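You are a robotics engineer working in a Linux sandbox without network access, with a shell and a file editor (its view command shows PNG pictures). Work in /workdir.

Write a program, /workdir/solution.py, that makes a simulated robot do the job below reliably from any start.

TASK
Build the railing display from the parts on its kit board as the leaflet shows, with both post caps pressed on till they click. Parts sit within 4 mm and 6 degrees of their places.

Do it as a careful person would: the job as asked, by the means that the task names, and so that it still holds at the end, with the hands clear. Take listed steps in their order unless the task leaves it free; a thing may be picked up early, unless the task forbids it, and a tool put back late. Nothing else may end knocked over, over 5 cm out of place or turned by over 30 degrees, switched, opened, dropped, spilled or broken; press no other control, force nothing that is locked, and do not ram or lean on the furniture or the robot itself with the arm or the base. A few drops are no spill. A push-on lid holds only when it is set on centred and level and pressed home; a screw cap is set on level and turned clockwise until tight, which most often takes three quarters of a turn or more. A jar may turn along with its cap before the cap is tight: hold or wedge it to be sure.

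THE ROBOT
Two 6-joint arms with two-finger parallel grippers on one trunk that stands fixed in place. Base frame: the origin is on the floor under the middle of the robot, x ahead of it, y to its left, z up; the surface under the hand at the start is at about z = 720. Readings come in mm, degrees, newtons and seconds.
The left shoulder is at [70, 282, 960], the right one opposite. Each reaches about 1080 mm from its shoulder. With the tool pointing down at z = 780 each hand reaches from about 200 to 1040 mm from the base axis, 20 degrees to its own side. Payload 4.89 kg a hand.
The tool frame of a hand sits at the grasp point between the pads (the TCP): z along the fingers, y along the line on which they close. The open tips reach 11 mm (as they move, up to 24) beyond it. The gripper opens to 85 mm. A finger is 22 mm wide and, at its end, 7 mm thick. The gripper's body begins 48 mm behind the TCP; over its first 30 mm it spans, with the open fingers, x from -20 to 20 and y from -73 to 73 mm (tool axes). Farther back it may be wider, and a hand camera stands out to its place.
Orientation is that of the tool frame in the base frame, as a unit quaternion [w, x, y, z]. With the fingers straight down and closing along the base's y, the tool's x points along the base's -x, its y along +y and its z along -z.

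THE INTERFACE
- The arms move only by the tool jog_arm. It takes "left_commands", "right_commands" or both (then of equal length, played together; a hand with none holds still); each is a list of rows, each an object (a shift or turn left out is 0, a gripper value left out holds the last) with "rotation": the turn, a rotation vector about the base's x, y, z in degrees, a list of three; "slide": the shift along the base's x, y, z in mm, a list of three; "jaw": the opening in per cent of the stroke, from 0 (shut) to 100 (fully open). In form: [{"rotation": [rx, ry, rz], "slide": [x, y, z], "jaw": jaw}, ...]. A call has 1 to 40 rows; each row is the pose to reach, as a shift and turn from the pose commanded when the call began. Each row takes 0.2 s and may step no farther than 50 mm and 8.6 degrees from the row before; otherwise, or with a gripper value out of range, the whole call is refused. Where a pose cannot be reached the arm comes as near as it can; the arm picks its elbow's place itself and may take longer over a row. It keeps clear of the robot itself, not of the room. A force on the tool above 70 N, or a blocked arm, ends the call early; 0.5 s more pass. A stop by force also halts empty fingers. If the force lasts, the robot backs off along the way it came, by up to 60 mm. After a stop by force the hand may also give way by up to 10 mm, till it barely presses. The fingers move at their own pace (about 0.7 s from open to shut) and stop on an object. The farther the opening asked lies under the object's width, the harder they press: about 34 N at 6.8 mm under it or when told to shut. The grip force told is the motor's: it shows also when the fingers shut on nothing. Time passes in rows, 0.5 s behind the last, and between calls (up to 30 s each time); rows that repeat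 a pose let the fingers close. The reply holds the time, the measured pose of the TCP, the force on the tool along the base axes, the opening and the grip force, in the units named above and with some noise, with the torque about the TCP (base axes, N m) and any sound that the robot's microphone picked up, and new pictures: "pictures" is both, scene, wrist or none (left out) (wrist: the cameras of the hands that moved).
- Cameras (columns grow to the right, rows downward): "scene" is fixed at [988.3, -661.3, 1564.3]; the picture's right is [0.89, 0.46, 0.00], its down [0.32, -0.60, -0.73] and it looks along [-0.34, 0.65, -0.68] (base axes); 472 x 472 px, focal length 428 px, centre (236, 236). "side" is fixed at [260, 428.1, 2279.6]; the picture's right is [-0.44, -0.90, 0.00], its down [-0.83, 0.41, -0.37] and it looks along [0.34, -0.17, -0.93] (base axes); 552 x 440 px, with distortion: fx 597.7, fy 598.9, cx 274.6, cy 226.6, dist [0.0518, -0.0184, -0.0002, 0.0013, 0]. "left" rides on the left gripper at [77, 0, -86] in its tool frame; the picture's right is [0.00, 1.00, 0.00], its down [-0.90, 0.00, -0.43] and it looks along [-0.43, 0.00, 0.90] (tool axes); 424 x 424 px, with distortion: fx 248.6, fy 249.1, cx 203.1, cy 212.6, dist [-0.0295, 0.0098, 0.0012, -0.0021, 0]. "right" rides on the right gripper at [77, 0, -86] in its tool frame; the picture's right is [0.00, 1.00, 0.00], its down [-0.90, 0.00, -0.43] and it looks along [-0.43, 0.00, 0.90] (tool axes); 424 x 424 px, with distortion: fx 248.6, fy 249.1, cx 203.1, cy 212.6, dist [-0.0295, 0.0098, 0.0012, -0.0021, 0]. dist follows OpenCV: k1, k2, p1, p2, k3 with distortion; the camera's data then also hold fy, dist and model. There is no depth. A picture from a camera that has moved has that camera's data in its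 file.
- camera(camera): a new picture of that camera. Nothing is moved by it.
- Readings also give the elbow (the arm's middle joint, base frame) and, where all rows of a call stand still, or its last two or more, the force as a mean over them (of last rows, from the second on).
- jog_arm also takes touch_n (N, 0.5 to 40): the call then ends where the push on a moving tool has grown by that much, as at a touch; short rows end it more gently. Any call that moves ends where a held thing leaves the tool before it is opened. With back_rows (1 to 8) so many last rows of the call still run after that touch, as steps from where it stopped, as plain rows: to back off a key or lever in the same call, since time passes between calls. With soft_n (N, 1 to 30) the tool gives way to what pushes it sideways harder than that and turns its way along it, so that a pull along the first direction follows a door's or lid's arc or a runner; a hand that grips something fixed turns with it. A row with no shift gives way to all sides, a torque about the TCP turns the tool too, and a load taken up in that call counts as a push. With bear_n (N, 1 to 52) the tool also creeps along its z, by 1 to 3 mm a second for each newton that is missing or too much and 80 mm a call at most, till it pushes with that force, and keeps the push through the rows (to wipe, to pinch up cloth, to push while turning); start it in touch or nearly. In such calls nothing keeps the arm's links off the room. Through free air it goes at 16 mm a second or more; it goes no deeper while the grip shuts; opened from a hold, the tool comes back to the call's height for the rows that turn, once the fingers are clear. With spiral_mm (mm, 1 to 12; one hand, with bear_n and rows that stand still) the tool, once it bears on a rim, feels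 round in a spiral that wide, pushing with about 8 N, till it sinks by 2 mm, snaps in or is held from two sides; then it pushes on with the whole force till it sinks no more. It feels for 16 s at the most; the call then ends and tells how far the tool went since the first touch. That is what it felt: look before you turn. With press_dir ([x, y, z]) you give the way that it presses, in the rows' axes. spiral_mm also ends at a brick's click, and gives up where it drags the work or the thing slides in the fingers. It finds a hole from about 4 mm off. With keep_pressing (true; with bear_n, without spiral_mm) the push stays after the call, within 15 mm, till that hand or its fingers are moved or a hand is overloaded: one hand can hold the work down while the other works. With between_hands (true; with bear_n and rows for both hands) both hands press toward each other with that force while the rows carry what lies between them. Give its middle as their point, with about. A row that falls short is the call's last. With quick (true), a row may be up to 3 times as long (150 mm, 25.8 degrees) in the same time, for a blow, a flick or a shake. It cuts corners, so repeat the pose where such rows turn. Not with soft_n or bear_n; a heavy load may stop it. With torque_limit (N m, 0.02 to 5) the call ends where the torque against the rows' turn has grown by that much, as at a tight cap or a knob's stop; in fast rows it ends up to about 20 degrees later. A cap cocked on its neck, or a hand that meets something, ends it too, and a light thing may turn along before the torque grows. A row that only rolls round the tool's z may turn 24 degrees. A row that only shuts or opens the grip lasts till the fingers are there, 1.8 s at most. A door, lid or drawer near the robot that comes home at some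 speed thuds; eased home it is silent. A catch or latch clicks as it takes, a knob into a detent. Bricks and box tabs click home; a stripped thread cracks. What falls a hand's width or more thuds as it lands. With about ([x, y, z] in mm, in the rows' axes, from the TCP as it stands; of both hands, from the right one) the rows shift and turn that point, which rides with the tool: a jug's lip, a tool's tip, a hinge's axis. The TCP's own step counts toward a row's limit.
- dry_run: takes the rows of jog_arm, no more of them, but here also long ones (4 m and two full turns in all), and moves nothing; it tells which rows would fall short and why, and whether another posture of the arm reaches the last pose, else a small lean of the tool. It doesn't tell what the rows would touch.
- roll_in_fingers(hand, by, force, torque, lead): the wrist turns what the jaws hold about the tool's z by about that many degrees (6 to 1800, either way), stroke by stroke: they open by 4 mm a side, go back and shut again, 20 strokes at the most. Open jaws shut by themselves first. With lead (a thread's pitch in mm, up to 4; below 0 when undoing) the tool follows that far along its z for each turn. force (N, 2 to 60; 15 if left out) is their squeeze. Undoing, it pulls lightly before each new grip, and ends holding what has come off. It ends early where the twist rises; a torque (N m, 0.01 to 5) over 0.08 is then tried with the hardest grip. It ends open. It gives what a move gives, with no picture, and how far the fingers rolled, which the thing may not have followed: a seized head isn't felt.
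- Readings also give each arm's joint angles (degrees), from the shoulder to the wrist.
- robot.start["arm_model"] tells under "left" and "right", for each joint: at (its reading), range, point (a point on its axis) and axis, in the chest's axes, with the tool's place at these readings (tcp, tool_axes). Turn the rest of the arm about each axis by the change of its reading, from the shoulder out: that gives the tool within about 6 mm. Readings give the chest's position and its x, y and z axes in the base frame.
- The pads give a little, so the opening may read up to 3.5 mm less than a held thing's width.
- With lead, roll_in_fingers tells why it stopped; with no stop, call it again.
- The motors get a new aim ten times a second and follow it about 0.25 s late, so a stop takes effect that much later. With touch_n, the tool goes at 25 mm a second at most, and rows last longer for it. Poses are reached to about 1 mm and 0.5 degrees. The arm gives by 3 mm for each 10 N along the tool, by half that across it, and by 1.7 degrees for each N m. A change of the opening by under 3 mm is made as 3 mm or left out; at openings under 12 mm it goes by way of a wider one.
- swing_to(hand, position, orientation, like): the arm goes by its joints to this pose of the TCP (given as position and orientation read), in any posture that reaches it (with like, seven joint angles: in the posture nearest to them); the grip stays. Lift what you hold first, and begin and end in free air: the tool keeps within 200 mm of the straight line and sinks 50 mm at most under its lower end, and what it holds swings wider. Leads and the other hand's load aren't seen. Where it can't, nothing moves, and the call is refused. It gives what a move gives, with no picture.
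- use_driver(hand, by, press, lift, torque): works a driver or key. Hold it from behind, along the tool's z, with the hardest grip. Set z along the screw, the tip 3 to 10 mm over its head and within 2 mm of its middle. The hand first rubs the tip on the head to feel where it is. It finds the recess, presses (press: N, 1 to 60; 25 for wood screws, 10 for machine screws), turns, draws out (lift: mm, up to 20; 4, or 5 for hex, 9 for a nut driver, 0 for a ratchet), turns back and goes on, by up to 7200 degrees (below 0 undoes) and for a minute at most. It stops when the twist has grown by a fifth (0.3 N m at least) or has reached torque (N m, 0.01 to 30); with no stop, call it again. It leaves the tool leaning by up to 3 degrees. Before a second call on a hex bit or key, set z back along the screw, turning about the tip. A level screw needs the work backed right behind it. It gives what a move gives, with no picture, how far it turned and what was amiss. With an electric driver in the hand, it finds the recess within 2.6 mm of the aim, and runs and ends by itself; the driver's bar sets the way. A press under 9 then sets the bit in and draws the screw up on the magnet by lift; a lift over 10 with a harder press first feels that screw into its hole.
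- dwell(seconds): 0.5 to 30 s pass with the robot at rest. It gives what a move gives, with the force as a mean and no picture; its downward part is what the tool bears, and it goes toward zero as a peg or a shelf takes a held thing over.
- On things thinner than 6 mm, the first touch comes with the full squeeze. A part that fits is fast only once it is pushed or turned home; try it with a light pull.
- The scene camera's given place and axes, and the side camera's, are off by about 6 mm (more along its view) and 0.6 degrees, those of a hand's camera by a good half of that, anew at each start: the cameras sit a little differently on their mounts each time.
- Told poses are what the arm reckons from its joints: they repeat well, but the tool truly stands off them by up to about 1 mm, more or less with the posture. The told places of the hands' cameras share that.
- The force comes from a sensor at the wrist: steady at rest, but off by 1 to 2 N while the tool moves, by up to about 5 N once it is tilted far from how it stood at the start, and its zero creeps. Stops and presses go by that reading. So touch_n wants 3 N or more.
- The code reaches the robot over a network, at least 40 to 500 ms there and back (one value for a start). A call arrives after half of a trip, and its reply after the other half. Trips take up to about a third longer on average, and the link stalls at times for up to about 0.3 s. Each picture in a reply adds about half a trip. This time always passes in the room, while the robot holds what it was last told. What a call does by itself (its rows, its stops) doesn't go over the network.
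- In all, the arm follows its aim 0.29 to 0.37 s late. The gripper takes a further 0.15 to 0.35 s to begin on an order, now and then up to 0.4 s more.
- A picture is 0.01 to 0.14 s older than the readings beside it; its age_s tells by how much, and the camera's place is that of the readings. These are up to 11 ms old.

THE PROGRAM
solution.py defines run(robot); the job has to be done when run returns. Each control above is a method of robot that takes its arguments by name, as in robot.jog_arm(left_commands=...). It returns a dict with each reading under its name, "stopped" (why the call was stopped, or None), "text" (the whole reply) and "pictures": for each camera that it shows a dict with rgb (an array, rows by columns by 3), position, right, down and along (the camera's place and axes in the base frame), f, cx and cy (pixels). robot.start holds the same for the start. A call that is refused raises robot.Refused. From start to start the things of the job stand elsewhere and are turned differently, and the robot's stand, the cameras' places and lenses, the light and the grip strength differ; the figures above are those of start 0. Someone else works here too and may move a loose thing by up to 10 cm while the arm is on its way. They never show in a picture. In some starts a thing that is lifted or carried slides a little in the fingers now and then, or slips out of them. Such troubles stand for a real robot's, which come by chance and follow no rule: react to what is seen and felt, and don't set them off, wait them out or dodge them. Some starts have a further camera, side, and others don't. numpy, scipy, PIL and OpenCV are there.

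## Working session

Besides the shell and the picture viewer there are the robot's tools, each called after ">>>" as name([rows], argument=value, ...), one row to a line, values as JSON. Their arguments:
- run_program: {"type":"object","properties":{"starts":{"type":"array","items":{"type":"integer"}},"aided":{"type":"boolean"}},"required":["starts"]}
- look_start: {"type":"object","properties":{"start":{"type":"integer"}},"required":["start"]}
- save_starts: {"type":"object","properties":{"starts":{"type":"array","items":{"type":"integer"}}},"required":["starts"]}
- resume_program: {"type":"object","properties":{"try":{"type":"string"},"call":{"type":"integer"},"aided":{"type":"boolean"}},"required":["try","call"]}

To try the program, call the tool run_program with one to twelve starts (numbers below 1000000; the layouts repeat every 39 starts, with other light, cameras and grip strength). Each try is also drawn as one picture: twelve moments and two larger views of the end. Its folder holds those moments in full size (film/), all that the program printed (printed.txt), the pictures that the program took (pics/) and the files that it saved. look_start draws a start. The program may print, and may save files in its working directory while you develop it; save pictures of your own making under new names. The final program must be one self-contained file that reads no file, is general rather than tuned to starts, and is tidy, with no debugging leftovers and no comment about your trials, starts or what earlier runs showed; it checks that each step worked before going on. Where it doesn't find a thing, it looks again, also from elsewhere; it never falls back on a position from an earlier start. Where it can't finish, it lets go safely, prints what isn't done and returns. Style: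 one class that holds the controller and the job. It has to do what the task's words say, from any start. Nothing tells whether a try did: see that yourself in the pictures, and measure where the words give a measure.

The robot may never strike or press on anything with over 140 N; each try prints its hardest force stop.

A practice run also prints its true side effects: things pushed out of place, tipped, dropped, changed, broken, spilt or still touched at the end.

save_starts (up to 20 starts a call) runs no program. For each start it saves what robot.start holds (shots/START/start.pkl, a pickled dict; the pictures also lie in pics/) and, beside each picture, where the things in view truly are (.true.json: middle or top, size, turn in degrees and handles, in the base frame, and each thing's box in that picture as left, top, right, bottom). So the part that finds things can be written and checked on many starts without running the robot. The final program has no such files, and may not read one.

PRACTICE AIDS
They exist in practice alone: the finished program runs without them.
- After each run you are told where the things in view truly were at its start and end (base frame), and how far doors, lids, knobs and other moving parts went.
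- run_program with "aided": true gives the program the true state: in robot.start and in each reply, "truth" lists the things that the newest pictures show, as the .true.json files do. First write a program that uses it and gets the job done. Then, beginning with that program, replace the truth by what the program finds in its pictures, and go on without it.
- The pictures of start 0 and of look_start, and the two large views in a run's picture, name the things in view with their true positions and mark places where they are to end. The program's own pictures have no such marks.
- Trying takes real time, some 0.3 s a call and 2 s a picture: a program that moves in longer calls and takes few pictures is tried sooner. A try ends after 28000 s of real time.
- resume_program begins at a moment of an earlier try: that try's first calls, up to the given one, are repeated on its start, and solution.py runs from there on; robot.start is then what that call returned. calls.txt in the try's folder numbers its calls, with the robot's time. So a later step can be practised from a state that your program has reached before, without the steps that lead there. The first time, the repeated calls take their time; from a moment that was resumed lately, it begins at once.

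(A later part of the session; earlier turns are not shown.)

```bash
cd /workdir && wc -l src/*.py dev/*.py && cat src/a_geometry.py src/b_parts.py
```

```text
   269 src/a_geometry.py
   183 src/b_parts.py
   250 src/c_vision.py
   247 src/d_search.py
   297 src/e_plan.py
   666 src/f_job.py
    35 dev/colstat.py
    38 dev/ctl.py
    98 dev/dbg.py
    21 dev/grab.py
    35 dev/kin.py
    18 dev/m1.py
    32 dev/m2.py
    22 dev/m3.py
    29 dev/m4.py
   100 dev/meas.py
    14 dev/ms.py
    35 dev/pt.py
    23 dev/replay.py
    14 dev/show.py
    64 dev/sim.py
    36 dev/st.py
    48 dev/sv.py
    21 dev/top.py
    33 dev/vt.py
  2628 total
"""Builds the railing display from the parts on its kit board.

The hand cameras are calibrated on the kit itself and every part is found by fitting the
edges of its model to the pictures.  A planner picks the hand, the grasp and, where one
grasp isn't enough, a place to set the part down.  Each part is measured again in the
fingers, lowered by touch while the other hand watches, and then checked in new pictures.

Lengths are in mm and angles in degrees.  A pose is a 4 x 4 matrix.  "Site" axes have their
origin under the middle of the display's base, x away from the robot and y along the base.
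"""
from contextlib import suppress
from functools import lru_cache, partial
from itertools import product, takewhile
from types import SimpleNamespace as Record

import cv2
import numpy as np
from scipy.sparse.csgraph import dijkstra
from scipy.spatial.transform import Rotation

# ---------------------------------------------------------------------------- poses

DOWN = np.diag([-1.0, 1.0, -1.0])
UP = np.array([0.0, 0.0, 1.0])
norm = np.linalg.norm


def rot(axis, degrees):
    """Rotation matrices about the x, y or z axis."""
    angle = np.radians(np.asarray(degrees, float))
    i = "xyz".index(axis)
    j, k = (i + 1) % 3, (i + 2) % 3
    turn = np.zeros(angle.shape + (3, 3))
    turn[..., i, i] = 1
    turn[..., j, j] = turn[..., k, k] = np.cos(angle)
    turn[..., k, j] = np.sin(angle)
    turn[..., j, k] = -np.sin(angle)
    return turn


def pose(place=(0, 0, 0), turn=np.eye(3)):
    place, turn = np.asarray(place, float), np.asarray(turn, float)
    frame = np.zeros(np.broadcast_shapes(place.shape[:-1], turn.shape[:-2]) + (4, 4))
    frame[..., :3, :3], frame[..., :3, 3], frame[..., 3, 3] = turn, place, 1
    return frame


def inverse(frame):
    back = np.swapaxes(frame[..., :3, :3], -1, -2)
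    return pose(-(back @ frame[..., :3, 3:])[..., 0], back)


def apply(frame, points):
    return np.asarray(points, float) @ frame[:3, :3].T + frame[:3, 3]


def unit(vectors):
    return vectors / (norm(vectors, axis=-1, keepdims=True) + 1e-12)


def nudge(frame, twist, pivot):
    """The pose after a turn about the pivot (twist[3:]) and a shift (twist[:3])."""
    turn = Rotation.from_rotvec(twist[3:], degrees=True).as_matrix()
    return pose(pivot - turn @ pivot + twist[:3], turn) @ frame


def twist_between(start, end, point=(0, 0, 0)):
    """How a point that rides on a pose shifts, and how the pose turns, from start to end."""
    turn = Rotation.from_matrix(end[:3, :3] @ start[:3, :3].T).as_rotvec(degrees=True)
    return np.r_[apply(end, point) - apply(start, point), turn]


def straight(start, end, step):
    """Poses on the straight way to the end, at most step mm and 6 degrees apart."""
    twist = twist_between(start, end)
    count = int(max(norm(twist[:3]) / step, norm(twist[3:]) / 6)) + 1
    return np.array([nudge(start, twist * (i + 1) / count, start[:3, 3]) for i in range(count)])


def angle_between(a, b):
    return np.degrees(np.arccos(np.clip(np.sum(unit(a) * unit(b), -1), -1, 1)))


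# ---------------------------------------------------------------------------- solids
# A solid is a box with rounded edges, kept as one row of 16 numbers:
# its axes (9), its middle (3), its half sizes (3) and the radius that is added all round.


def solid(middle, half, turn=np.eye(3), radius=0.0):
    middle, turn = np.asarray(middle, float), np.asarray(turn, float)
    row = np.zeros(np.broadcast_shapes(middle.shape[:-1], turn.shape[:-2]) + (16,))
    row[..., :9] = turn.reshape(turn.shape[:-2] + (9,))
    row[..., 9:12], row[..., 12:15], row[..., 15] = middle, half, radius
    return row


def block(low, high):
    return solid(np.add(low, high) / 2, np.abs(np.subtract(high, low)) / 2)


def capsule(start, end, radius):
    axis = unit(end - start)
    side = unit(np.cross(axis, [0.31, 0.53, 0.79]))
    half = norm(end - start, axis=-1, keepdims=True) / 2 * UP
    return solid((start + end) / 2, half, np.stack([side, np.cross(axis, side), axis], -1), radius)


def unpack(solids):
    axes = solids[..., :9].reshape(solids.shape[:-1] + (3, 3))
    return axes, solids[..., 9:12], solids[..., 12:15], solids[..., 15]


def placed(frames, solids):
    """The solids moved to one pose, or to each of many."""
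    axes, middle, half, radius = unpack(solids)
    turn = frames[..., None, :3, :3]
    middle = (turn @ middle[..., None])[..., 0] + frames[..., None, :3, 3]
    return solid(middle, half, turn @ axes, radius)


def padded(solids, room):
    return solids + room * np.eye(16)[15]


def separation(first, second):
    """Gaps between pairs of solids along their best separating axis; negative on overlap."""
    axes_a, middle_a, a, radius_a = unpack(first)
    axes_b, middle_b, b, radius_b = unpack(second)
    turn = np.swapaxes(axes_a, 1, 2) @ axes_b
    size = np.abs(turn)
    shift = np.einsum("nij,ni->nj", axes_a, middle_b - middle_a)
    faces_a = np.abs(shift) - a - np.einsum("nij,nj->ni", size, b)
    faces_b = np.abs(np.einsum("nij,ni->nj", turn, shift)) - b - np.einsum("nij,ni->nj", size, a)
    i, j = [1, 2, 0], [2, 0, 1]
    across = (np.abs(shift[:, j, None] * turn[:, i] - shift[:, i, None] * turn[:, j])
              - a[:, i, None] * size[:, j] - a[:, j, None] * size[:, i]
              - b[:, None, i] * size[:, :, j] - b[:, None, j] * size[:, :, i])
    length = np.sqrt(np.maximum(1 - turn ** 2, 1e-9))
    edges = np.where(length > 0.03, across / length, -np.inf).max((1, 2))
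    return np.maximum(np.maximum(faces_a.max(1), faces_b.max(1)), edges) - radius_a - radius_b


def bounds(solids):
    axes, middle, half, radius = unpack(solids)
    reach = (np.abs(axes) @ half[..., None])[..., 0] + radius[..., None]
    return middle - reach, middle + reach


def gaps(bodies, obstacles, limit=40.0):
    """For poses x solids: how far each solid is from the nearest obstacle, up to the limit."""
    flat = bodies.reshape(-1, 16)
    result = np.full(len(flat), limit)
    if len(flat) and len(obstacles):
        (low, high), (their_low, their_high) = bounds(flat), bounds(obstacles)
        near = np.ones((len(flat), len(obstacles)), bool)
        for k in range(3):
            near &= low[:, None, k] < their_high[:, k] + limit
            near &= high[:, None, k] > their_low[:, k] - limit
        rows, columns = np.nonzero(near)
        for start in range(0, len(rows), 20000):
            i, j = rows[start:start + 20000], columns[start:start + 20000]
            np.minimum.at(result, i, separation(flat[i], obstacles[j]))
    return result.reshape(bodies.shape[:-1])


def hidden(points, eye, solids, inset=0.3):
    """Which points have a solid between them and the eye."""
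    if not len(points):
        return np.zeros(0, bool)
    axes, middle, half, radius = unpack(solids)
    half = half + 0.9 * radius[:, None] - inset
    centre = points.mean(0)
    sight = capsule(eye, centre, norm(points - centre, axis=1).max())
    near = separation(np.broadcast_to(sight, solids.shape), solid(middle, half, axes)) < 0
    axes, middle, half = axes[near], middle[near], half[near, None]
    start = (points - middle[:, None]) @ axes
    way = (eye - points) @ axes + 1e-9
    first, second = (-half - start) / way, (half - start) / way
    enter = np.maximum(np.minimum(first, second).max(2), 0)
    leave = np.minimum(np.maximum(first, second).min(2), 0.95)
    return (enter < leave).any(0)


# ---------------------------------------------------------------------------- the robot

HANDS = ("left", "right")
OTHER = {"left": "right", "right": "left"}
MIRROR = {"left": np.diag([1.0, -1.0, 1.0, 1.0]), "right": np.eye(4)}
SHOULDER = np.array([60.0, -420.0, 960.0])
UPPER_ARM, FOREARM, SIDE_STEP, WRIST, TOOL = 425.0, 392.0, 134.0, 100.0, 242.0
JOINT_LOW = np.array([-120.0, -50.0, 16.0, -55.0, 22.0, -170.0])
JOINT_HIGH = np.array([120.0, 100.0, 150.0, 260.0, 158.0, 170.0])
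CAMERA_PLACE, CAMERA_SLANT = np.array([77.0, 0.0, -86.0]), 25.5
STROKE = 85.0


def arm_points(joints):
    """Shoulder, elbow, three wrist points and the tool's turn for the right arm's joints."""
    swing, lift, elbow, nod, tilt, roll = np.moveaxis(np.asarray(joints, float), -1, 0)
    plane, pitch = rot("z", swing), lift + elbow - nod
    shoulder = SHOULDER + 0 * plane[..., 0]
    middle = shoulder + UPPER_ARM * (plane @ rot("y", lift))[..., 2]
    first = middle + FOREARM * (plane @ rot("y", lift + elbow))[..., 2]
    second = first + SIDE_STEP * plane[..., 1]
    wrist = plane @ rot("y", pitch)
    turn = wrist @ rot("x", 90 - tilt) @ DOWN @ rot("z", roll)
    return shoulder, middle, first, second, second + WRIST * wrist[..., 0], turn


def tool_pose(hand, joints):
    *_, wrist, turn = arm_points(joints)
    return MIRROR[hand] @ pose(wrist + TOOL * turn[..., 2], turn) @ MIRROR[hand]


def solve_arm(hand, tools):
    """Joint angles for tool poses, and by how many degrees they stay inside their limits."""
    tools = MIRROR[hand] @ tools @ MIRROR[hand]
    x, y, z = np.moveaxis(tools[..., :3, 3] - TOOL * tools[..., :3, 2] - SHOULDER, -1, 0)
    radius = np.maximum(np.hypot(x, y), SIDE_STEP)
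    swing = np.arctan2(y, x) - np.arcsin(SIDE_STEP / radius)
    turn = rot("z", -np.degrees(swing)) @ tools[..., :3, :3] @ DOWN
    pitch = np.arctan2(turn[..., 0, 2], turn[..., 2, 2])
    tilt = np.arccos(np.clip(-turn[..., 1, 2], -1, 1))
    roll = -np.arctan2(turn[..., 1, 0], turn[..., 1, 1])
    out = np.sqrt(radius ** 2 - SIDE_STEP ** 2) - WRIST * np.cos(pitch)
    up = z + WRIST * np.sin(pitch)
    bend = (out ** 2 + up ** 2 - UPPER_ARM ** 2 - FOREARM ** 2) / (2 * UPPER_ARM * FOREARM)
    elbow = np.arccos(np.clip(bend, -1, 1))
    lift = np.arctan2(out, up) - np.arctan2(FOREARM * np.sin(elbow), UPPER_ARM + FOREARM * np.cos(elbow))
    joints = np.degrees(np.stack([swing, lift, elbow, lift + elbow - pitch, tilt, roll], -1))
    return joints, joint_room(joints)


def joint_room(joints):
    return np.minimum(joints - JOINT_LOW, JOINT_HIGH - joints).min(-1)


def fingertip(opening):
    """How far the tips reach beyond the TCP: they swing forward as they close."""
    return np.sqrt(57.15 ** 2 - (opening / 2 - 5) ** 2) - 32.1


def gripper_solids(narrow, wide):
    """Two fingers that sweep between two openings, then their links, the palm and the camera."""
    tip, rear = fingertip(narrow), fingertip(wide)
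    fingers, links = [], []
    for side in (1, -1):
        inner, outer = side * narrow / 2, side * wide / 2
        fingers.append(block((-11, inner, rear - 38), (11, outer + side * 13, tip)))
        for start, end, width, thickness in (
                ((side * 12.7, -76), (outer + side * 8, rear - 41), 19.5, 7),
                ((side * 61, -64 - wide / 4), (outer + side * 21, rear - 43), 14, 10)):
            along = np.r_[0, np.subtract(end, start)]
            links.append(solid(np.r_[0, np.add(start, end) / 2], (width, thickness, norm(along) / 2 + 4),
                               rot("x", -np.degrees(np.arctan2(along[1], along[2])))))
    body = [block((-19, -42, -102), (19, 42, -48)), block((-56, -20, -120), (-30, 20, -81)),
            solid((82.5, 0, -98), (14, 15, 13), rot("y", -CAMERA_SLANT)),
            solid((55, 0, -115), (20, 6, 5), rot("y", -CAMERA_SLANT)),
            solid((0, 0, -200), (0, 0, 68), radius=41)]
    return np.array(fingers + links + body)


def link_solids(hand, joints):
    """Capsules round the wrist, the forearm and the upper arm."""
    shoulder, elbow, first, second, third, _ = (
        point * np.diag(MIRROR[hand])[:3] for point in arm_points(joints))
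    side, ahead = unit(second - first), unit(third - second)
    return np.stack([capsule(second - 25 * ahead, third, 46), capsule(first - 25 * side, second, 50),
                     capsule(elbow, first, 52), capsule(shoulder + 138 * side, elbow + 138 * side, 68)], -2)
from a_geometry import *  # BUILD


# ---------------------------------------------------------------------------- the kit


def ring(half_x, half_y, z, centre=(0, 0)):
    return np.array([(centre[0] + i * half_x, centre[1] + j * half_y, z)
                     for i, j in ((1, -1), (1, 1), (-1, 1), (-1, -1))], float)


def circle(radius, z, centre=(0, 0), count=20):
    return rot("z", np.arange(count) * 360 / count)[:, :, 0] * radius + (*centre, z)


def loft(rings, colour, spacing=6.0):
    """Sample points on the edges of a surface that is stretched over rings.

    The first and the last ring only close the surface.  Each sample holds its place, its
    edge's direction, the ways across both faces that meet there, whether the edge shows
    only as an outline, and its colour.
    """
    samples = []
    count = len(rings[0])

    def edge(start, end, one, other, smooth):
        pieces = int(np.clip(round(norm(end - start) / spacing), 1, 24))
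        for share in (np.arange(pieces) + 0.5) / pieces:
            samples.append(np.r_[start + share * (end - start), unit(end - start), one, other, smooth, colour])

    for k, i in product(range(1, len(rings) - 1), range(count)):
        here, above, below, j = rings[k], rings[k + 1], rings[k - 1], (i + 1) % count
        middle = here[i] + here[j]
        edge(here[i], here[j], (above[i] + above[j] - middle) / 2, (below[i] + below[j] - middle) / 2, False)
        if k < len(rings) - 2 and abs(above[i, 2] - here[i, 2]) > 3:
            edge(above[i], here[i], here[j] - here[i], here[i - 1] - here[i], count > 4)
    return np.array(samples)


def stack(levels, colour, centre=(0, 0), outline=ring, spacing=6.0):
    """The edges of a closed body from its cross sections (half sizes, then height)."""
    rings = [outline(*level, centre) for level in levels]
    lid = [np.roll(rings[k], len(rings[k]) // 2, 0) for k in (0, -1)]
    return loft([lid[0], *rings, lid[1]], colour, spacing)


def tube(outer, inner, height, colour):
    rings = [ring(inner, inner, 0), ring(outer, outer, 0), ring(outer, outer, height), ring(inner, inner, height)]
    walls = [placed(pose(turn=rot("z", turn)), block((inner, -outer, 0), (outer, outer, height))[None])[0]
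             for turn in (0, 90, 180, 270)]
    return loft(rings + rings[:2], colour), walls


def hole(radius, wall, z, depth, colour, centre=(0, 0)):
    return loft([circle(radius + wall, z, centre), circle(radius, z, centre), circle(radius, z - depth, centre)], colour)


def turns(count, flip_height=None):
    """Poses that map a body onto itself: turns about z and, if given a height, end over end."""
    spins = pose(turn=rot("z", np.arange(count) * 360 / count))
    if flip_height is None:
        return spins
    return np.concatenate([spins, spins @ pose((0, 0, flip_height), rot("x", 180))])


def shape(name, colour, size, edges, solids, symmetry, shade=None, **more):
    """A model.  Its origin is under its middle; shade stands in for solids in sight tests."""
    edges = np.concatenate(edges)
    return Record(name=name, colour=colour, size=np.array(size, float), middle=np.array([0, 0, size[2] / 2]),
                  points=edges[:, :3], tangents=edges[:, 3:6], across=edges[:, 6:12].reshape(-1, 2, 3),
                  smooth=edges[:, 12] > 0, colours=edges[:, 13].astype(int), solids=np.array(solids),
                  shade=np.array(solids if shade is None else shade), symmetry=symmetry, **more)


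WHITE, BLACK, CEDAR, SILVER, WALNUT, PINE = range(6)
PLATE, POST_TOP, POST_Y, HOLE_PITCH = 28.0, 138.0, 170.0, 47.0
BOARD_THICKNESS, BOARD_MIDDLE, BOARD_HALF = 11.0, np.array([-45.0, 0.0]), np.array([155.0, 500.0])
RACK_MIDDLE = np.array([-55.0, -370.0])
HOLES = HOLE_PITCH * np.arange(-2, 3)


def base_shape():
    edges = [stack([(70, 220, 0), (70, 220, PLATE)], WALNUT),
             stack([(4.9, PLATE), (4.9, PLATE + 10), (2.8, PLATE + 14)], SILVER, outline=circle)[::2]]
    solids = [block((-70, -220, 0), (70, 220, PLATE)), block((-4, -4, PLATE), (4, 4, PLATE + 14))]
    shade = solids[:1]
    for y in (POST_Y, -POST_Y):
        edges.append(stack([(24.3, 24.3, PLATE), (24.3, 24.3, POST_TOP - 4), (20.3, 20.3, POST_TOP)], SILVER, (0, y)))
        solids.append(block((-24.3, y - 24.3, PLATE), (24.3, y + 24.3, POST_TOP)))
        shade.append(block((-24.3, y - 24.3, PLATE), (24.3, y + 24.3, POST_TOP - 4)))
    board = stack([(*BOARD_HALF, -BOARD_THICKNESS), (*BOARD_HALF, 0)], PINE, BOARD_MIDDLE)
    fixed = [block((*BOARD_MIDDLE - BOARD_HALF, -BOARD_THICKNESS), (*BOARD_MIDDLE + BOARD_HALF, 0)),
             block((*RACK_MIDDLE - (19, 118), 0), (*RACK_MIDDLE + (19, 118), 30))]
    return shape("base", WALNUT, (140, 440, PLATE), edges + [board], solids + fixed, turns(1), shade + fixed)


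def collar_shape():
    edges, walls = tube(37, 29.7, 18, WHITE)
    return shape("collar", WHITE, (74, 74, 18), [edges], walls, turns(4))


def sleeve_shape():
    edges, walls = tube(28, 25, 220, WHITE)
    edges, brackets = [edges], []
    for z in (41, 171):
        for y, half, height in ((0, 15.8, 4), (17.8, 2, 18), (-17.8, 2, 18)):
            edges.append(stack([(9, half, z), (9, half, z + height)], BLACK, (37, y), spacing=4))
            brackets.append(block((28, y - half, z), (46, y + half, z + height)))
    return shape("sleeve", WHITE, (56, 56, 220), edges, walls + brackets, turns(1))


def support_shape():
    rings = [circle(5.5, 0), circle(11.8, 0), circle(11.8, 45), circle(5.5, 45)]
    edges = loft(rings + rings[:2], WHITE, 4)
    edges = edges[(edges[:, 12] == 0) | (norm(edges[:, :2], axis=1) > 6)]
    return shape("support", WHITE, (23.6, 23.6, 45), [edges], [block((-11, -11, 0), (11, 11, 45))],
                 turns(24, 45), [block((-8, -8, 0), (8, 8, 45))])


def rail_shape(name, colour, height, through):
    edges = [stack([(140.5, 15, 0), (140.5, 15, height)], colour)]
    holes = np.concatenate([hole(8.6, 6, height, 20, colour, (x, 0)) for x in HOLES])
    edges.append(holes)
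    if through:
        under = holes.copy()
        under[:, :12] *= np.tile([1, -1, -1], 4)
        under[:, 2] += height
        edges.append(under)
    return shape(name, colour, (281, 30, height), edges, [block((-140.5, -15, 0), (140.5, 15, height))], turns(2))


def baluster_shape():
    edges = stack([(6.3, 0), (7.7, 3), (7.7, 143), (6.3, 146)], BLACK, outline=circle)
    from_middle = np.abs(edges[:, 2] - 73)
    edges = edges[(edges[:, 12] > 0) & (from_middle < 70) | (from_middle > 72.9)]
    return shape("baluster", BLACK, (15.6, 15.6, 146), [edges], [block((-7.5, -7.5, 0), (7.5, 7.5, 146))],
                 turns(24, 146), [block((-4.5, -4.5, 0), (4.5, 4.5, 146))])


def hand_rail_shape():
    edges = [stack([(140.5, 24, 12), (140.5, 24, 23), (137.5, 21, 26)], CEDAR)]
    solids = [block((-140.5, -24, 12), (140.5, 24, 26))]
    for y in (19.9, -19.9):
        flange = stack([(119, 4.1, 0), (119, 4.1, 12)], CEDAR, (0, y))
        edges.append(flange[flange[:, 2] < 11.9])
        solids.append(block((-119, y - 4.1, 0), (119, y + 4.1, 12)))
    slab = edges[0]
    slab[:, 12] = slab[:, 2] > 24
    edges[0] = slab[(slab[:, 2] > 22) | (np.abs(slab[:, 0]) > 119)]
    shade = [block((-140.5, -24, 12), (140.5, 24, 23)), *solids[1:]]
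    return shape("hand rail", CEDAR, (281, 48, 26), edges, solids, turns(2), shade)


def cap_shape():
    edges = stack([(21, 21, 0), (24.4, 24.4, 4), (24.4, 24.4, 10), (30, 30, 10), (30, 30, 20.5), (16, 16, 34)],
                  BLACK, spacing=5)
    core = [block((-30, -30, 10), (30, 30, 20.5)), block((-24.4, -24.4, 4), (24.4, 24.4, 10))]
    return shape("cap", BLACK, (60, 60, 34), [edges], core + [block((-22, -22, 0), (22, 22, 34))], turns(4),
                 core + [block((-16, -16, 0), (16, 16, 34))])


def leaflet_shape():
    """The sheet on its stand, in axes along the sheet."""
    solids = [block((0, -210, -2), (8, 210, 310)), block((0, -210, 60), (40, 210, 310)), block((0, -210, 150), (90, 210, 310))]
    return shape("leaflet", WHITE, (1, 420, 308), [stack([(0.3, 210, 0), (0.3, 210, 308)], WHITE)], solids, turns(1))


BASE, COLLAR, SLEEVE, SUPPORT = base_shape(), collar_shape(), sleeve_shape(), support_shape()
BOTTOM_RAIL, GUIDE_RAIL = rail_shape("bottom rail", WHITE, 30, False), rail_shape("guide rail", SILVER, 22, True)
BALUSTER, HAND_RAIL, CAP, LEAFLET = baluster_shape(), hand_rail_shape(), cap_shape(), leaflet_shape()
POSTS = BASE.shade[1:3]

# The furniture round the kit, in site axes.
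TABLE_LOW, TABLE_HIGH = np.array([-230.0, -615.0]), np.array([327.0, 617.0])
ROOM = np.array([
    block((*TABLE_LOW, -700), (*TABLE_HIGH, -BOARD_THICKNESS)),
    block((338, -1500, -700), (500, 1000, 1500)),                  # wall behind
    block((-1500, 668, -700), (500, 900, 1500)),                   # wall on the left
    block((-1500, 640, -700), (-35, 900, 1500)),                   # door
    block((-286, -1500, -700), (327, -618, 149)),                  # workbench
    block((-372, -850, 100), (-245, -670, 280)),                   # the vice's jaws and handle,
    block((-245, -810, 100), (-155, -710, 235)),                   # its anvil
    block((-245, -850, 100), (-145, -670, 175))])                  # and its foot
```

```bash
cd /workdir && cat src/e_plan.py
```

```text
from d_search import *  # BUILD


# ---------------------------------------------------------------------------- planning

# The room that fingers, finger links, palm, camera, wrist and arm links must have.
CLOSE_MARGINS = np.array([1.8] * 2 + [3] * 4 + [4, 4, 6, 6, 8] + [12] * 4)
TRAVEL_MARGINS = np.array([14] * 11 + [18] * 4)
BACK_OFF, FINGER_PLAY = 70.0, 12.0

# Where the pads may lie on a part: the half length and the height range of the pinched faces,
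# then the places along them and up them at which the pads are tried.
ALONG_RAILS = (-100, -70, -35, 0, 35, 70, 100)
GRIP_FACES = {
    "collar": (37, (0, 18), (-27, -14, 0, 14, 27), (10, 14, 17)),
    "sleeve": (28, (0, 220), (-14, 0, 14), (14, 80, 110, 140, 200, 208)),
    "support": (3, (0, 45), (-4, 0, 4), (10, 16, 22, 29, 35)),
    "bottom rail": (140, (0, 30), ALONG_RAILS, (15, 20, 24)),
    "guide rail": (140, (0, 22), ALONG_RAILS, (13, 17, 23)),
    "baluster": (3, (0, 146), (-4, 0, 4), (2, 5, 8, 30, 73, 116, 138, 141, 144)),
    "hand rail": (119, (0, 23), ALONG_RAILS, (13, 17, 23)),
    "cap": (30, (10, 20.5), (-14, 0, 14), (12, 15, 18))}


def jaw_widths(model):
    """A part's width between the pads, and the opening with which the fingers pass it."""
    return model.size[1], min(model.size[1] + FINGER_PLAY, STROKE)


@lru_cache(maxsize=None)
def grasps_of(name):
    """Poses of the tool in a part's axes, each with its cost and the middle and spread of its contact."""
    model = MODELS[name]
    half, (low, high), alongs, heights = GRIP_FACES[name]
    tip = fingertip(model.size[1])
    pad = np.array([(x, 0, tip - z) for x in range(-10, 11, 2) for z in range(1, 37, 2)], float)
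    rows = []
    for along, height, pitch, roll in product(alongs, heights, range(0, 360, 15), (0, 180)):
        frame = pose((along, 0, height), rot("y", pitch) @ DOWN @ rot("z", roll)) @ pose((0, 0, 9 - tip))
        contact = apply(frame, pad)
        contact = contact[(np.abs(contact[:, 0]) < half) & (contact[:, 2] > low) & (contact[:, 2] < high)]
        if len(contact) >= (14 if half < 5 else 28):
            spread = np.sqrt(contact.var(0).sum())
            for side in pose(turn=rot("z", [0, 90] if model is SLEEVE else [0])):
                rows.append((side @ frame, apply(side, contact.mean(0)), spread, 8 / spread + abs(along) / (2 * half + 30)))
    frames, contacts, spreads, costs = map(np.array, zip(*rows))
    gripper = gripper_solids(*jaw_widths(model))
    gripper[:2, 13] -= 0.6
    margins = np.r_[0, 0, CLOSE_MARGINS[2:11]]
    fits = np.all([(gaps(placed(frames @ pose((0, 0, -back)), gripper), model.solids) > margins).all(1)
                   for back in (0, 20, 45)], 0)
    return Record(frames=frames[fits], contacts=contacts[fits], spreads=spreads[fits], costs=costs[fits])


def clearance(hand, tools, gripper, obstacles, margins):
    """By how much the arm keeps its margins at each pose of the tool."""
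    bodies = np.concatenate([placed(tools, gripper), link_solids(hand, solve_arm(hand, tools)[0])], 1)
    return (gaps(bodies, obstacles, margins.max() + 8) - margins).min(1)


def way_costs(hand, model, frames, way, obstacles, slack):
    """What it costs the arm to move a part along a way; the fingers shut or open at its first pose."""
    narrow, wide = jaw_widths(model)
    stops = [way[0], *(frame for start, end in zip(way, way[1:]) for frame in straight(start, end, 35))]
    checks = [(stop, 0, (narrow, narrow)) for stop in stops[:0:-1]]
    checks = [(way[0], 0, (narrow, wide)), *checks, *((way[0], share * BACK_OFF, (wide, wide)) for share in (0.3, 1))]
    first, room = solve_arm(hand, way[0] @ frames)
    alive = np.nonzero(room > -4 * slack)[0]
    for stop, back, _ in checks[1:]:
        joints, more = solve_arm(hand, stop @ frames[alive] @ pose((0, 0, -back)))
        room[alive] = np.where(np.abs(joints - first[alive]).max(1) < 90, np.minimum(room[alive], more), -90)
        alive = alive[room[alive] > -4 * slack]
    spare = np.full(len(frames), 8.0)
    for stop, back, openings in checks:
        tools = stop @ frames[alive] @ pose((0, 0, -back))
        spare[alive] = np.minimum(spare[alive], clearance(hand, tools, gripper_solids(*openings), obstacles, CLOSE_MARGINS))
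        alive = alive[spare[alive] > -slack]
    costs = np.full(len(frames), np.inf)
    costs[alive] = (2 / (1.5 + spare[alive]) + 8 / (4 + np.maximum(room[alive], 0))
                    + 0.4 * (1 + frames[alive, :3, 2] @ way[0][2, :3]))
    return costs


def grasp_costs(hand, model, grasps, ways, obstacles, flips=False, slack=0.0):
    """For each grasp the least cost over the ways and the part's equal turns, with that way and turn.

    A part is stood on its head only where flips are allowed, and then unwillingly.
    """
    twins = model.symmetry[(model.symmetry[:, 2, 2] > 0) | flips]
    frames = (twins[:, None] @ grasps.frames).reshape(-1, 4, 4)
    arms = np.einsum("tij,nj->tni", twins[:, :3, :3], model.middle - grasps.contacts).reshape(-1, 3)
    costs = []
    for way in ways:
        sag = np.abs(np.sum(np.cross(arms, way[0][2, :3]) * frames[:, :3, 1], 1)).reshape(len(twins), -1)
        costs.append(way_costs(hand, model, frames, way, obstacles, slack).reshape(len(twins), -1)
                     + sag * model.size.max() / (2500 * grasps.spreads) + 1.5 * (twins[:, 2, 2:3] < 0)
                     + 0.04 * way[0][2, 3] - 0.04 * min(other[0][2, 3] for other in ways))
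    costs = np.concatenate(costs)
    way, twin = np.divmod(costs.argmin(0), len(twins))
    return Record(costs=costs.min(0), way=way, twin=twins[twin])


def lifted(frame):
    """The way straight up from a pose."""
    return np.array([frame, pose(45 * UP) @ frame])


def way_out(thing, obstacles):
    """The way straight up from where a part is, far enough to free it from what is round it."""
    frames = pose(np.outer((45, 85, 125, 165), UP)) @ thing.pose
    free = gaps(placed(frames, thing.shape.solids), obstacles, 10).min(1) > 5
    return np.array([thing.pose, frames[free.argmax()]])


def stages(model, site, obstacles):
    """Poses in which a part can wait on flat ground within reach: the freest in each stretch of the table."""
    stands = [np.eye(3)]
    if model is SLEEVE:
        stands += [rot("x", 180), rot("x", 90), rot("x", -90), rot("y", -90)]
    elif model is BALUSTER:
        stands = [rot("x", 90)]
    grid = flat_grid((-200, -540), (100, 540))[::3, ::4].reshape(-1, 3)
    tall, frames = obstacles[bounds(obstacles)[1][:, 2] > site[2, 3] + 1], []
    for stand in stands:
        for heading in rot("z", np.arange(0, 360 / min(len(model.symmetry), 4) if stand[2, 2] > 0.5 else 360, 30)):
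            stance = resting(model, heading @ stand, 0)
            box = grid[:, None] + 1.1 * np.concatenate([corners(model, stance, share) for share in (0, 1)])
            levels = ground_level(box)
            flat = (np.ptp(levels, axis=1) == 0) & (box[..., 0] > TABLE_LOW[0] + 15).all(1)
            spots = grid[flat] + levels[flat, :1] * UP
            body = placed(site @ pose(spots) @ stance, model.solids)
            room = gaps(body, tall, 60).min(1)
            merits = np.where(room > 16, room - 0.1 * spots[:, 0] - 0.02 * np.abs(spots[:, 1]), -np.inf)
            stretch = np.digitize(spots[:, 1], (-220, 220))
            for number in np.unique(stretch[merits > -np.inf]):
                frames.append(site @ pose(spots[np.where(stretch == number, merits, -np.inf).argmax()]) @ stance)
    return frames


def joint_path(hand, start, end, step=25.0):
    """Joint angles on the straight way between two postures, about step mm of the tool apart."""
    coarse = tool_pose(hand, np.linspace(start, end, 9))
    length = norm(np.diff(coarse[:, :3, 3], axis=0), axis=1).sum() + 2.0 * np.abs(end - start)[3:].max()
    return np.linspace(start, end, int(length / step) + 2)


def eased_rows(hand, start, end):
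    """Tool poses between two postures, slow at both ends and within the limits of a row."""
    for count in range(2, 400):
        share = np.linspace(0, 1, count + 1)
        tools = tool_pose(hand, start + np.outer(share - 0.11 * np.sin(2 * np.pi * share), end - start))
        turn = Rotation.from_matrix(tools[1:, :3, :3] @ np.swapaxes(tools[:-1, :3, :3], 1, 2)).magnitude()
        if norm(np.diff(tools[:, :3, 3], axis=0), axis=1).max() < 42 and np.degrees(turn.max()) < 7.6:
            break
    return tools[1:]


def detours(hand, joints):
    """Postures above a posture, and drawn back toward the shoulder, through which a way may lead."""
    tool = tool_pose(hand, joints)
    home = unit((np.diag(MIRROR[hand])[:3] * SHOULDER - tool[:3, 3]) * (1, 1, 0))
    shifts = [up * UP + back * home for up, back in product((0, 70, 150, 260), (0, 90, 200))][1:]
    postures, room = solve_arm(hand, np.array([pose(shift) @ tool for shift in shifts] + [tool @ pose((0, 0, -90))]))
    return list(postures[room > 0])


def plan_travel(hand, start, end, gripper, groups):
    """Postures that lead from start to end clear of several groups of obstacles, or None.

    The gripper's solids may be followed by those of its load.  Next to both ends, where the
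    arm may have less room, the room only has to grow.  The shortest way through a net of
    postures is checked leg by leg; blocked legs are struck out, and the net grows as needed.
    """
    margins = np.r_[TRAVEL_MARGINS[:11], np.full(len(gripper) - 11, 12), TRAVEL_MARGINS[11:]]

    def room_at(joints):
        tools = tool_pose(hand, joints)
        bodies = np.concatenate([placed(tools, gripper), link_solids(hand, joints)], 1)
        return tools[:, :3, 3], np.hstack([gaps(bodies, group, margins.max()) - margins for group in groups])

    ends, end_room = room_at(np.array([start, end]))

    def clear(joints):
        places, room = room_at(joints)
        growth = np.interp(norm(places - ends[:, None], axis=2), (0, 30, 90, 1090), (0, 3, 8, 158))
        needed = (end_room[:, None] - 1 + growth[..., None]).min(0)
        return (room >= np.minimum(needed, 0) - 1e-6).all(1)

    random, checked = np.random.default_rng(0), {}
    nodes, more = np.array([start, end]), np.array(detours(hand, start) + detours(hand, end) + [end])
    for spread in (8, 15, 25, 25):
        nodes = np.concatenate([nodes, more[clear(more)]])
        steps = np.abs(nodes[:, None] - nodes) * (1, 1, 1, 0.6, 0.6, 0.4)
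        lengths = norm(steps, axis=2) ** 1.1 + 15
        for _ in range(300):
            for leg in [leg for leg, free in checked.items() if not free]:
                lengths[leg] = lengths[leg[::-1]] = 0
            before, route = dijkstra(lengths, indices=1, return_predecessors=True)[1], [0]
            while route[-1] > 1 or route == [0]:
                route.append(before[route[-1]])
            if route[-1] < 0:
                break
            for leg in map(tuple, np.sort(list(zip(route, route[1:])))):
                if leg not in checked:
                    checked[leg] = clear(joint_path(hand, *nodes[list(leg)], 12)).all()
                if not checked[leg]:
                    break
            else:
                return nodes[route]
        pairs = nodes[random.integers(len(nodes), size=(2, 60))]
        more = pairs[0] + (pairs[1] - pairs[0]) * random.random((60, 1)) ** 3 + random.normal(0, spread, (60, 6))
        more = more[joint_room(more) > 0]
    return None


def tool_turns(pitches):
    return np.array([rot("z", heading) @ rot("y", -pitch) @ DOWN for heading in range(0, 360, 15) for pitch in pitches])


def fingertip_poses(point):
    """Tool poses in which the lowest part of the shut fingers rests on the point."""
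    turn = tool_turns(range(-45, 46, 15))
    tips = np.outer(-9 * np.sign(turn[:, 2, 0].round(3)), (1, 0, 0)) + fingertip(0) * UP
    return pose(point - np.einsum("nij,nj->ni", turn, tips), turn)


def viewpoints(target, distances):
    """Tool poses whose camera has the target well in view, with the cameras' places."""
    turn = tool_turns(range(-90, 61, 15))
    ray = turn @ rot("y", 11 - CAMERA_SLANT)[:, 2]
    eyes = np.concatenate([target - distance * ray for distance in distances])
    turn = np.tile(turn, (len(distances), 1, 1))
    return pose(eyes - turn @ CAMERA_PLACE, turn), eyes


# ---------------------------------------------------------------------------- the leaflet


def building_steps():
    """The steps in their order.

    Each has the part's place in site axes, ways to it from the last pose backward (as forward
    shift, rise and turn), points on earlier parts that it has to meet, the force with which it
    is lowered and, for a sleeve, the collar that it goes into.
    """
    steps = []

    def add(model, place, turn, ways, meets=(), push=9.0, inside=None):
        goal = pose(place, rot("z", turn))
        steps.append(Record(shape=model, goal=goal, ways=ways, meets=meets, push=push, inside=inside, thing=None))
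        return steps[-1]

    sides = (POST_Y, -POST_Y)
    collars = [add(COLLAR, (0, y, PLATE), 0, [[(0, 0, 0), (0, 6, 0), (0, 120, 0)]], push=5.0) for y in sides]
    sleeves = [add(SLEEVE, (0, y, PLATE), -90 * np.sign(y), [[(0, 0, 0), (0, 118, 0)]], inside=collar)
               for y, collar in zip(sides, collars)]
    add(SUPPORT, (0, 0, PLATE), 0, [[(0, 0, 0), (0, 24, 0)]])
    rails = []
    for model, z in ((BOTTOM_RAIL, 73), (GUIDE_RAIL, 203)):
        swings = [[(0, 0, 0), (0, 22, 0), (0, 22, turn), (-110, 35, turn)] for turn in (24, -24)]
        rails.append(add(model, (0, 0, z), 90, swings, [(sleeve, (37, 0, z - PLATE), 1) for sleeve in sleeves]))
    for y in HOLES[::-1]:
        add(BALUSTER, (0, y, 78), 0, [[(0, rise, 0), (0, 154, 0)] for rise in (15, 20, 27)], [(rail, (y, 0, 22), 1) for rail in rails], 6.0)
    add(HAND_RAIL, (0, 0, 213), 90, [[(0, 0, 0), (0, 31, 0)]],
        [(sleeve, (28, 0, 215), (0, 1, 0)) for sleeve in sleeves] + [(rails[1], (x, 0, 22), (1, 0, 1)) for x in (119, -119)])
    for y, sleeve in zip(sides, sleeves):
        add(CAP, (0, y, 238), 0, [[(0, 0, 0), (0, 20, 0)]], [(sleeve, corner, 1) for corner in ring(25, 25, 220)])
    return steps


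def seat(step, site):
    """Where a step's part belongs, given where the parts that it meets have come to sit."""
    goal = site @ step.goal
    slopes, misses = [np.diag([0.01] * 3 + [0.05] * 3)], [np.zeros(6)]
    for earlier, point, weight in filter(lambda meeting: meeting[0].thing, step.meets):
        planned = apply(site @ earlier.goal, point)
        weight = np.broadcast_to(weight, 3)
        slopes.append(weight[:, None] * np.c_[np.eye(3), np.radians(np.cross(planned - goal[:3, 3], np.eye(3)))])
        misses.append(weight * (apply(earlier.thing.pose, point) - planned))
    return nudge(goal, np.linalg.lstsq(np.vstack(slopes), np.concatenate(misses), rcond=None)[0], goal[:3, 3])


def way_poses(step, site, way):
    goal = seat(step, site)
    return np.array([nudge(goal, np.r_[site[:3, 0] * ahead + goal[:3, 2] * rise, turn * UP], goal[:3, 3])
                     for ahead, rise, turn in way])


def misfit(thing, goal):
    """How far a part's edges are from where they belong, given that its equal turns don't count."""
    points = thing.shape.points
    return min(norm(apply(twin, points) - apply(goal, points), axis=1).max() for twin in thing.pose @ thing.shape.symmetry)


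def corners(model, frame, share=1.0):
    """The corners of a part's box at a share of its height."""
    return apply(frame, ring(*model.size[:2] / 2, share * model.size[2]))
```

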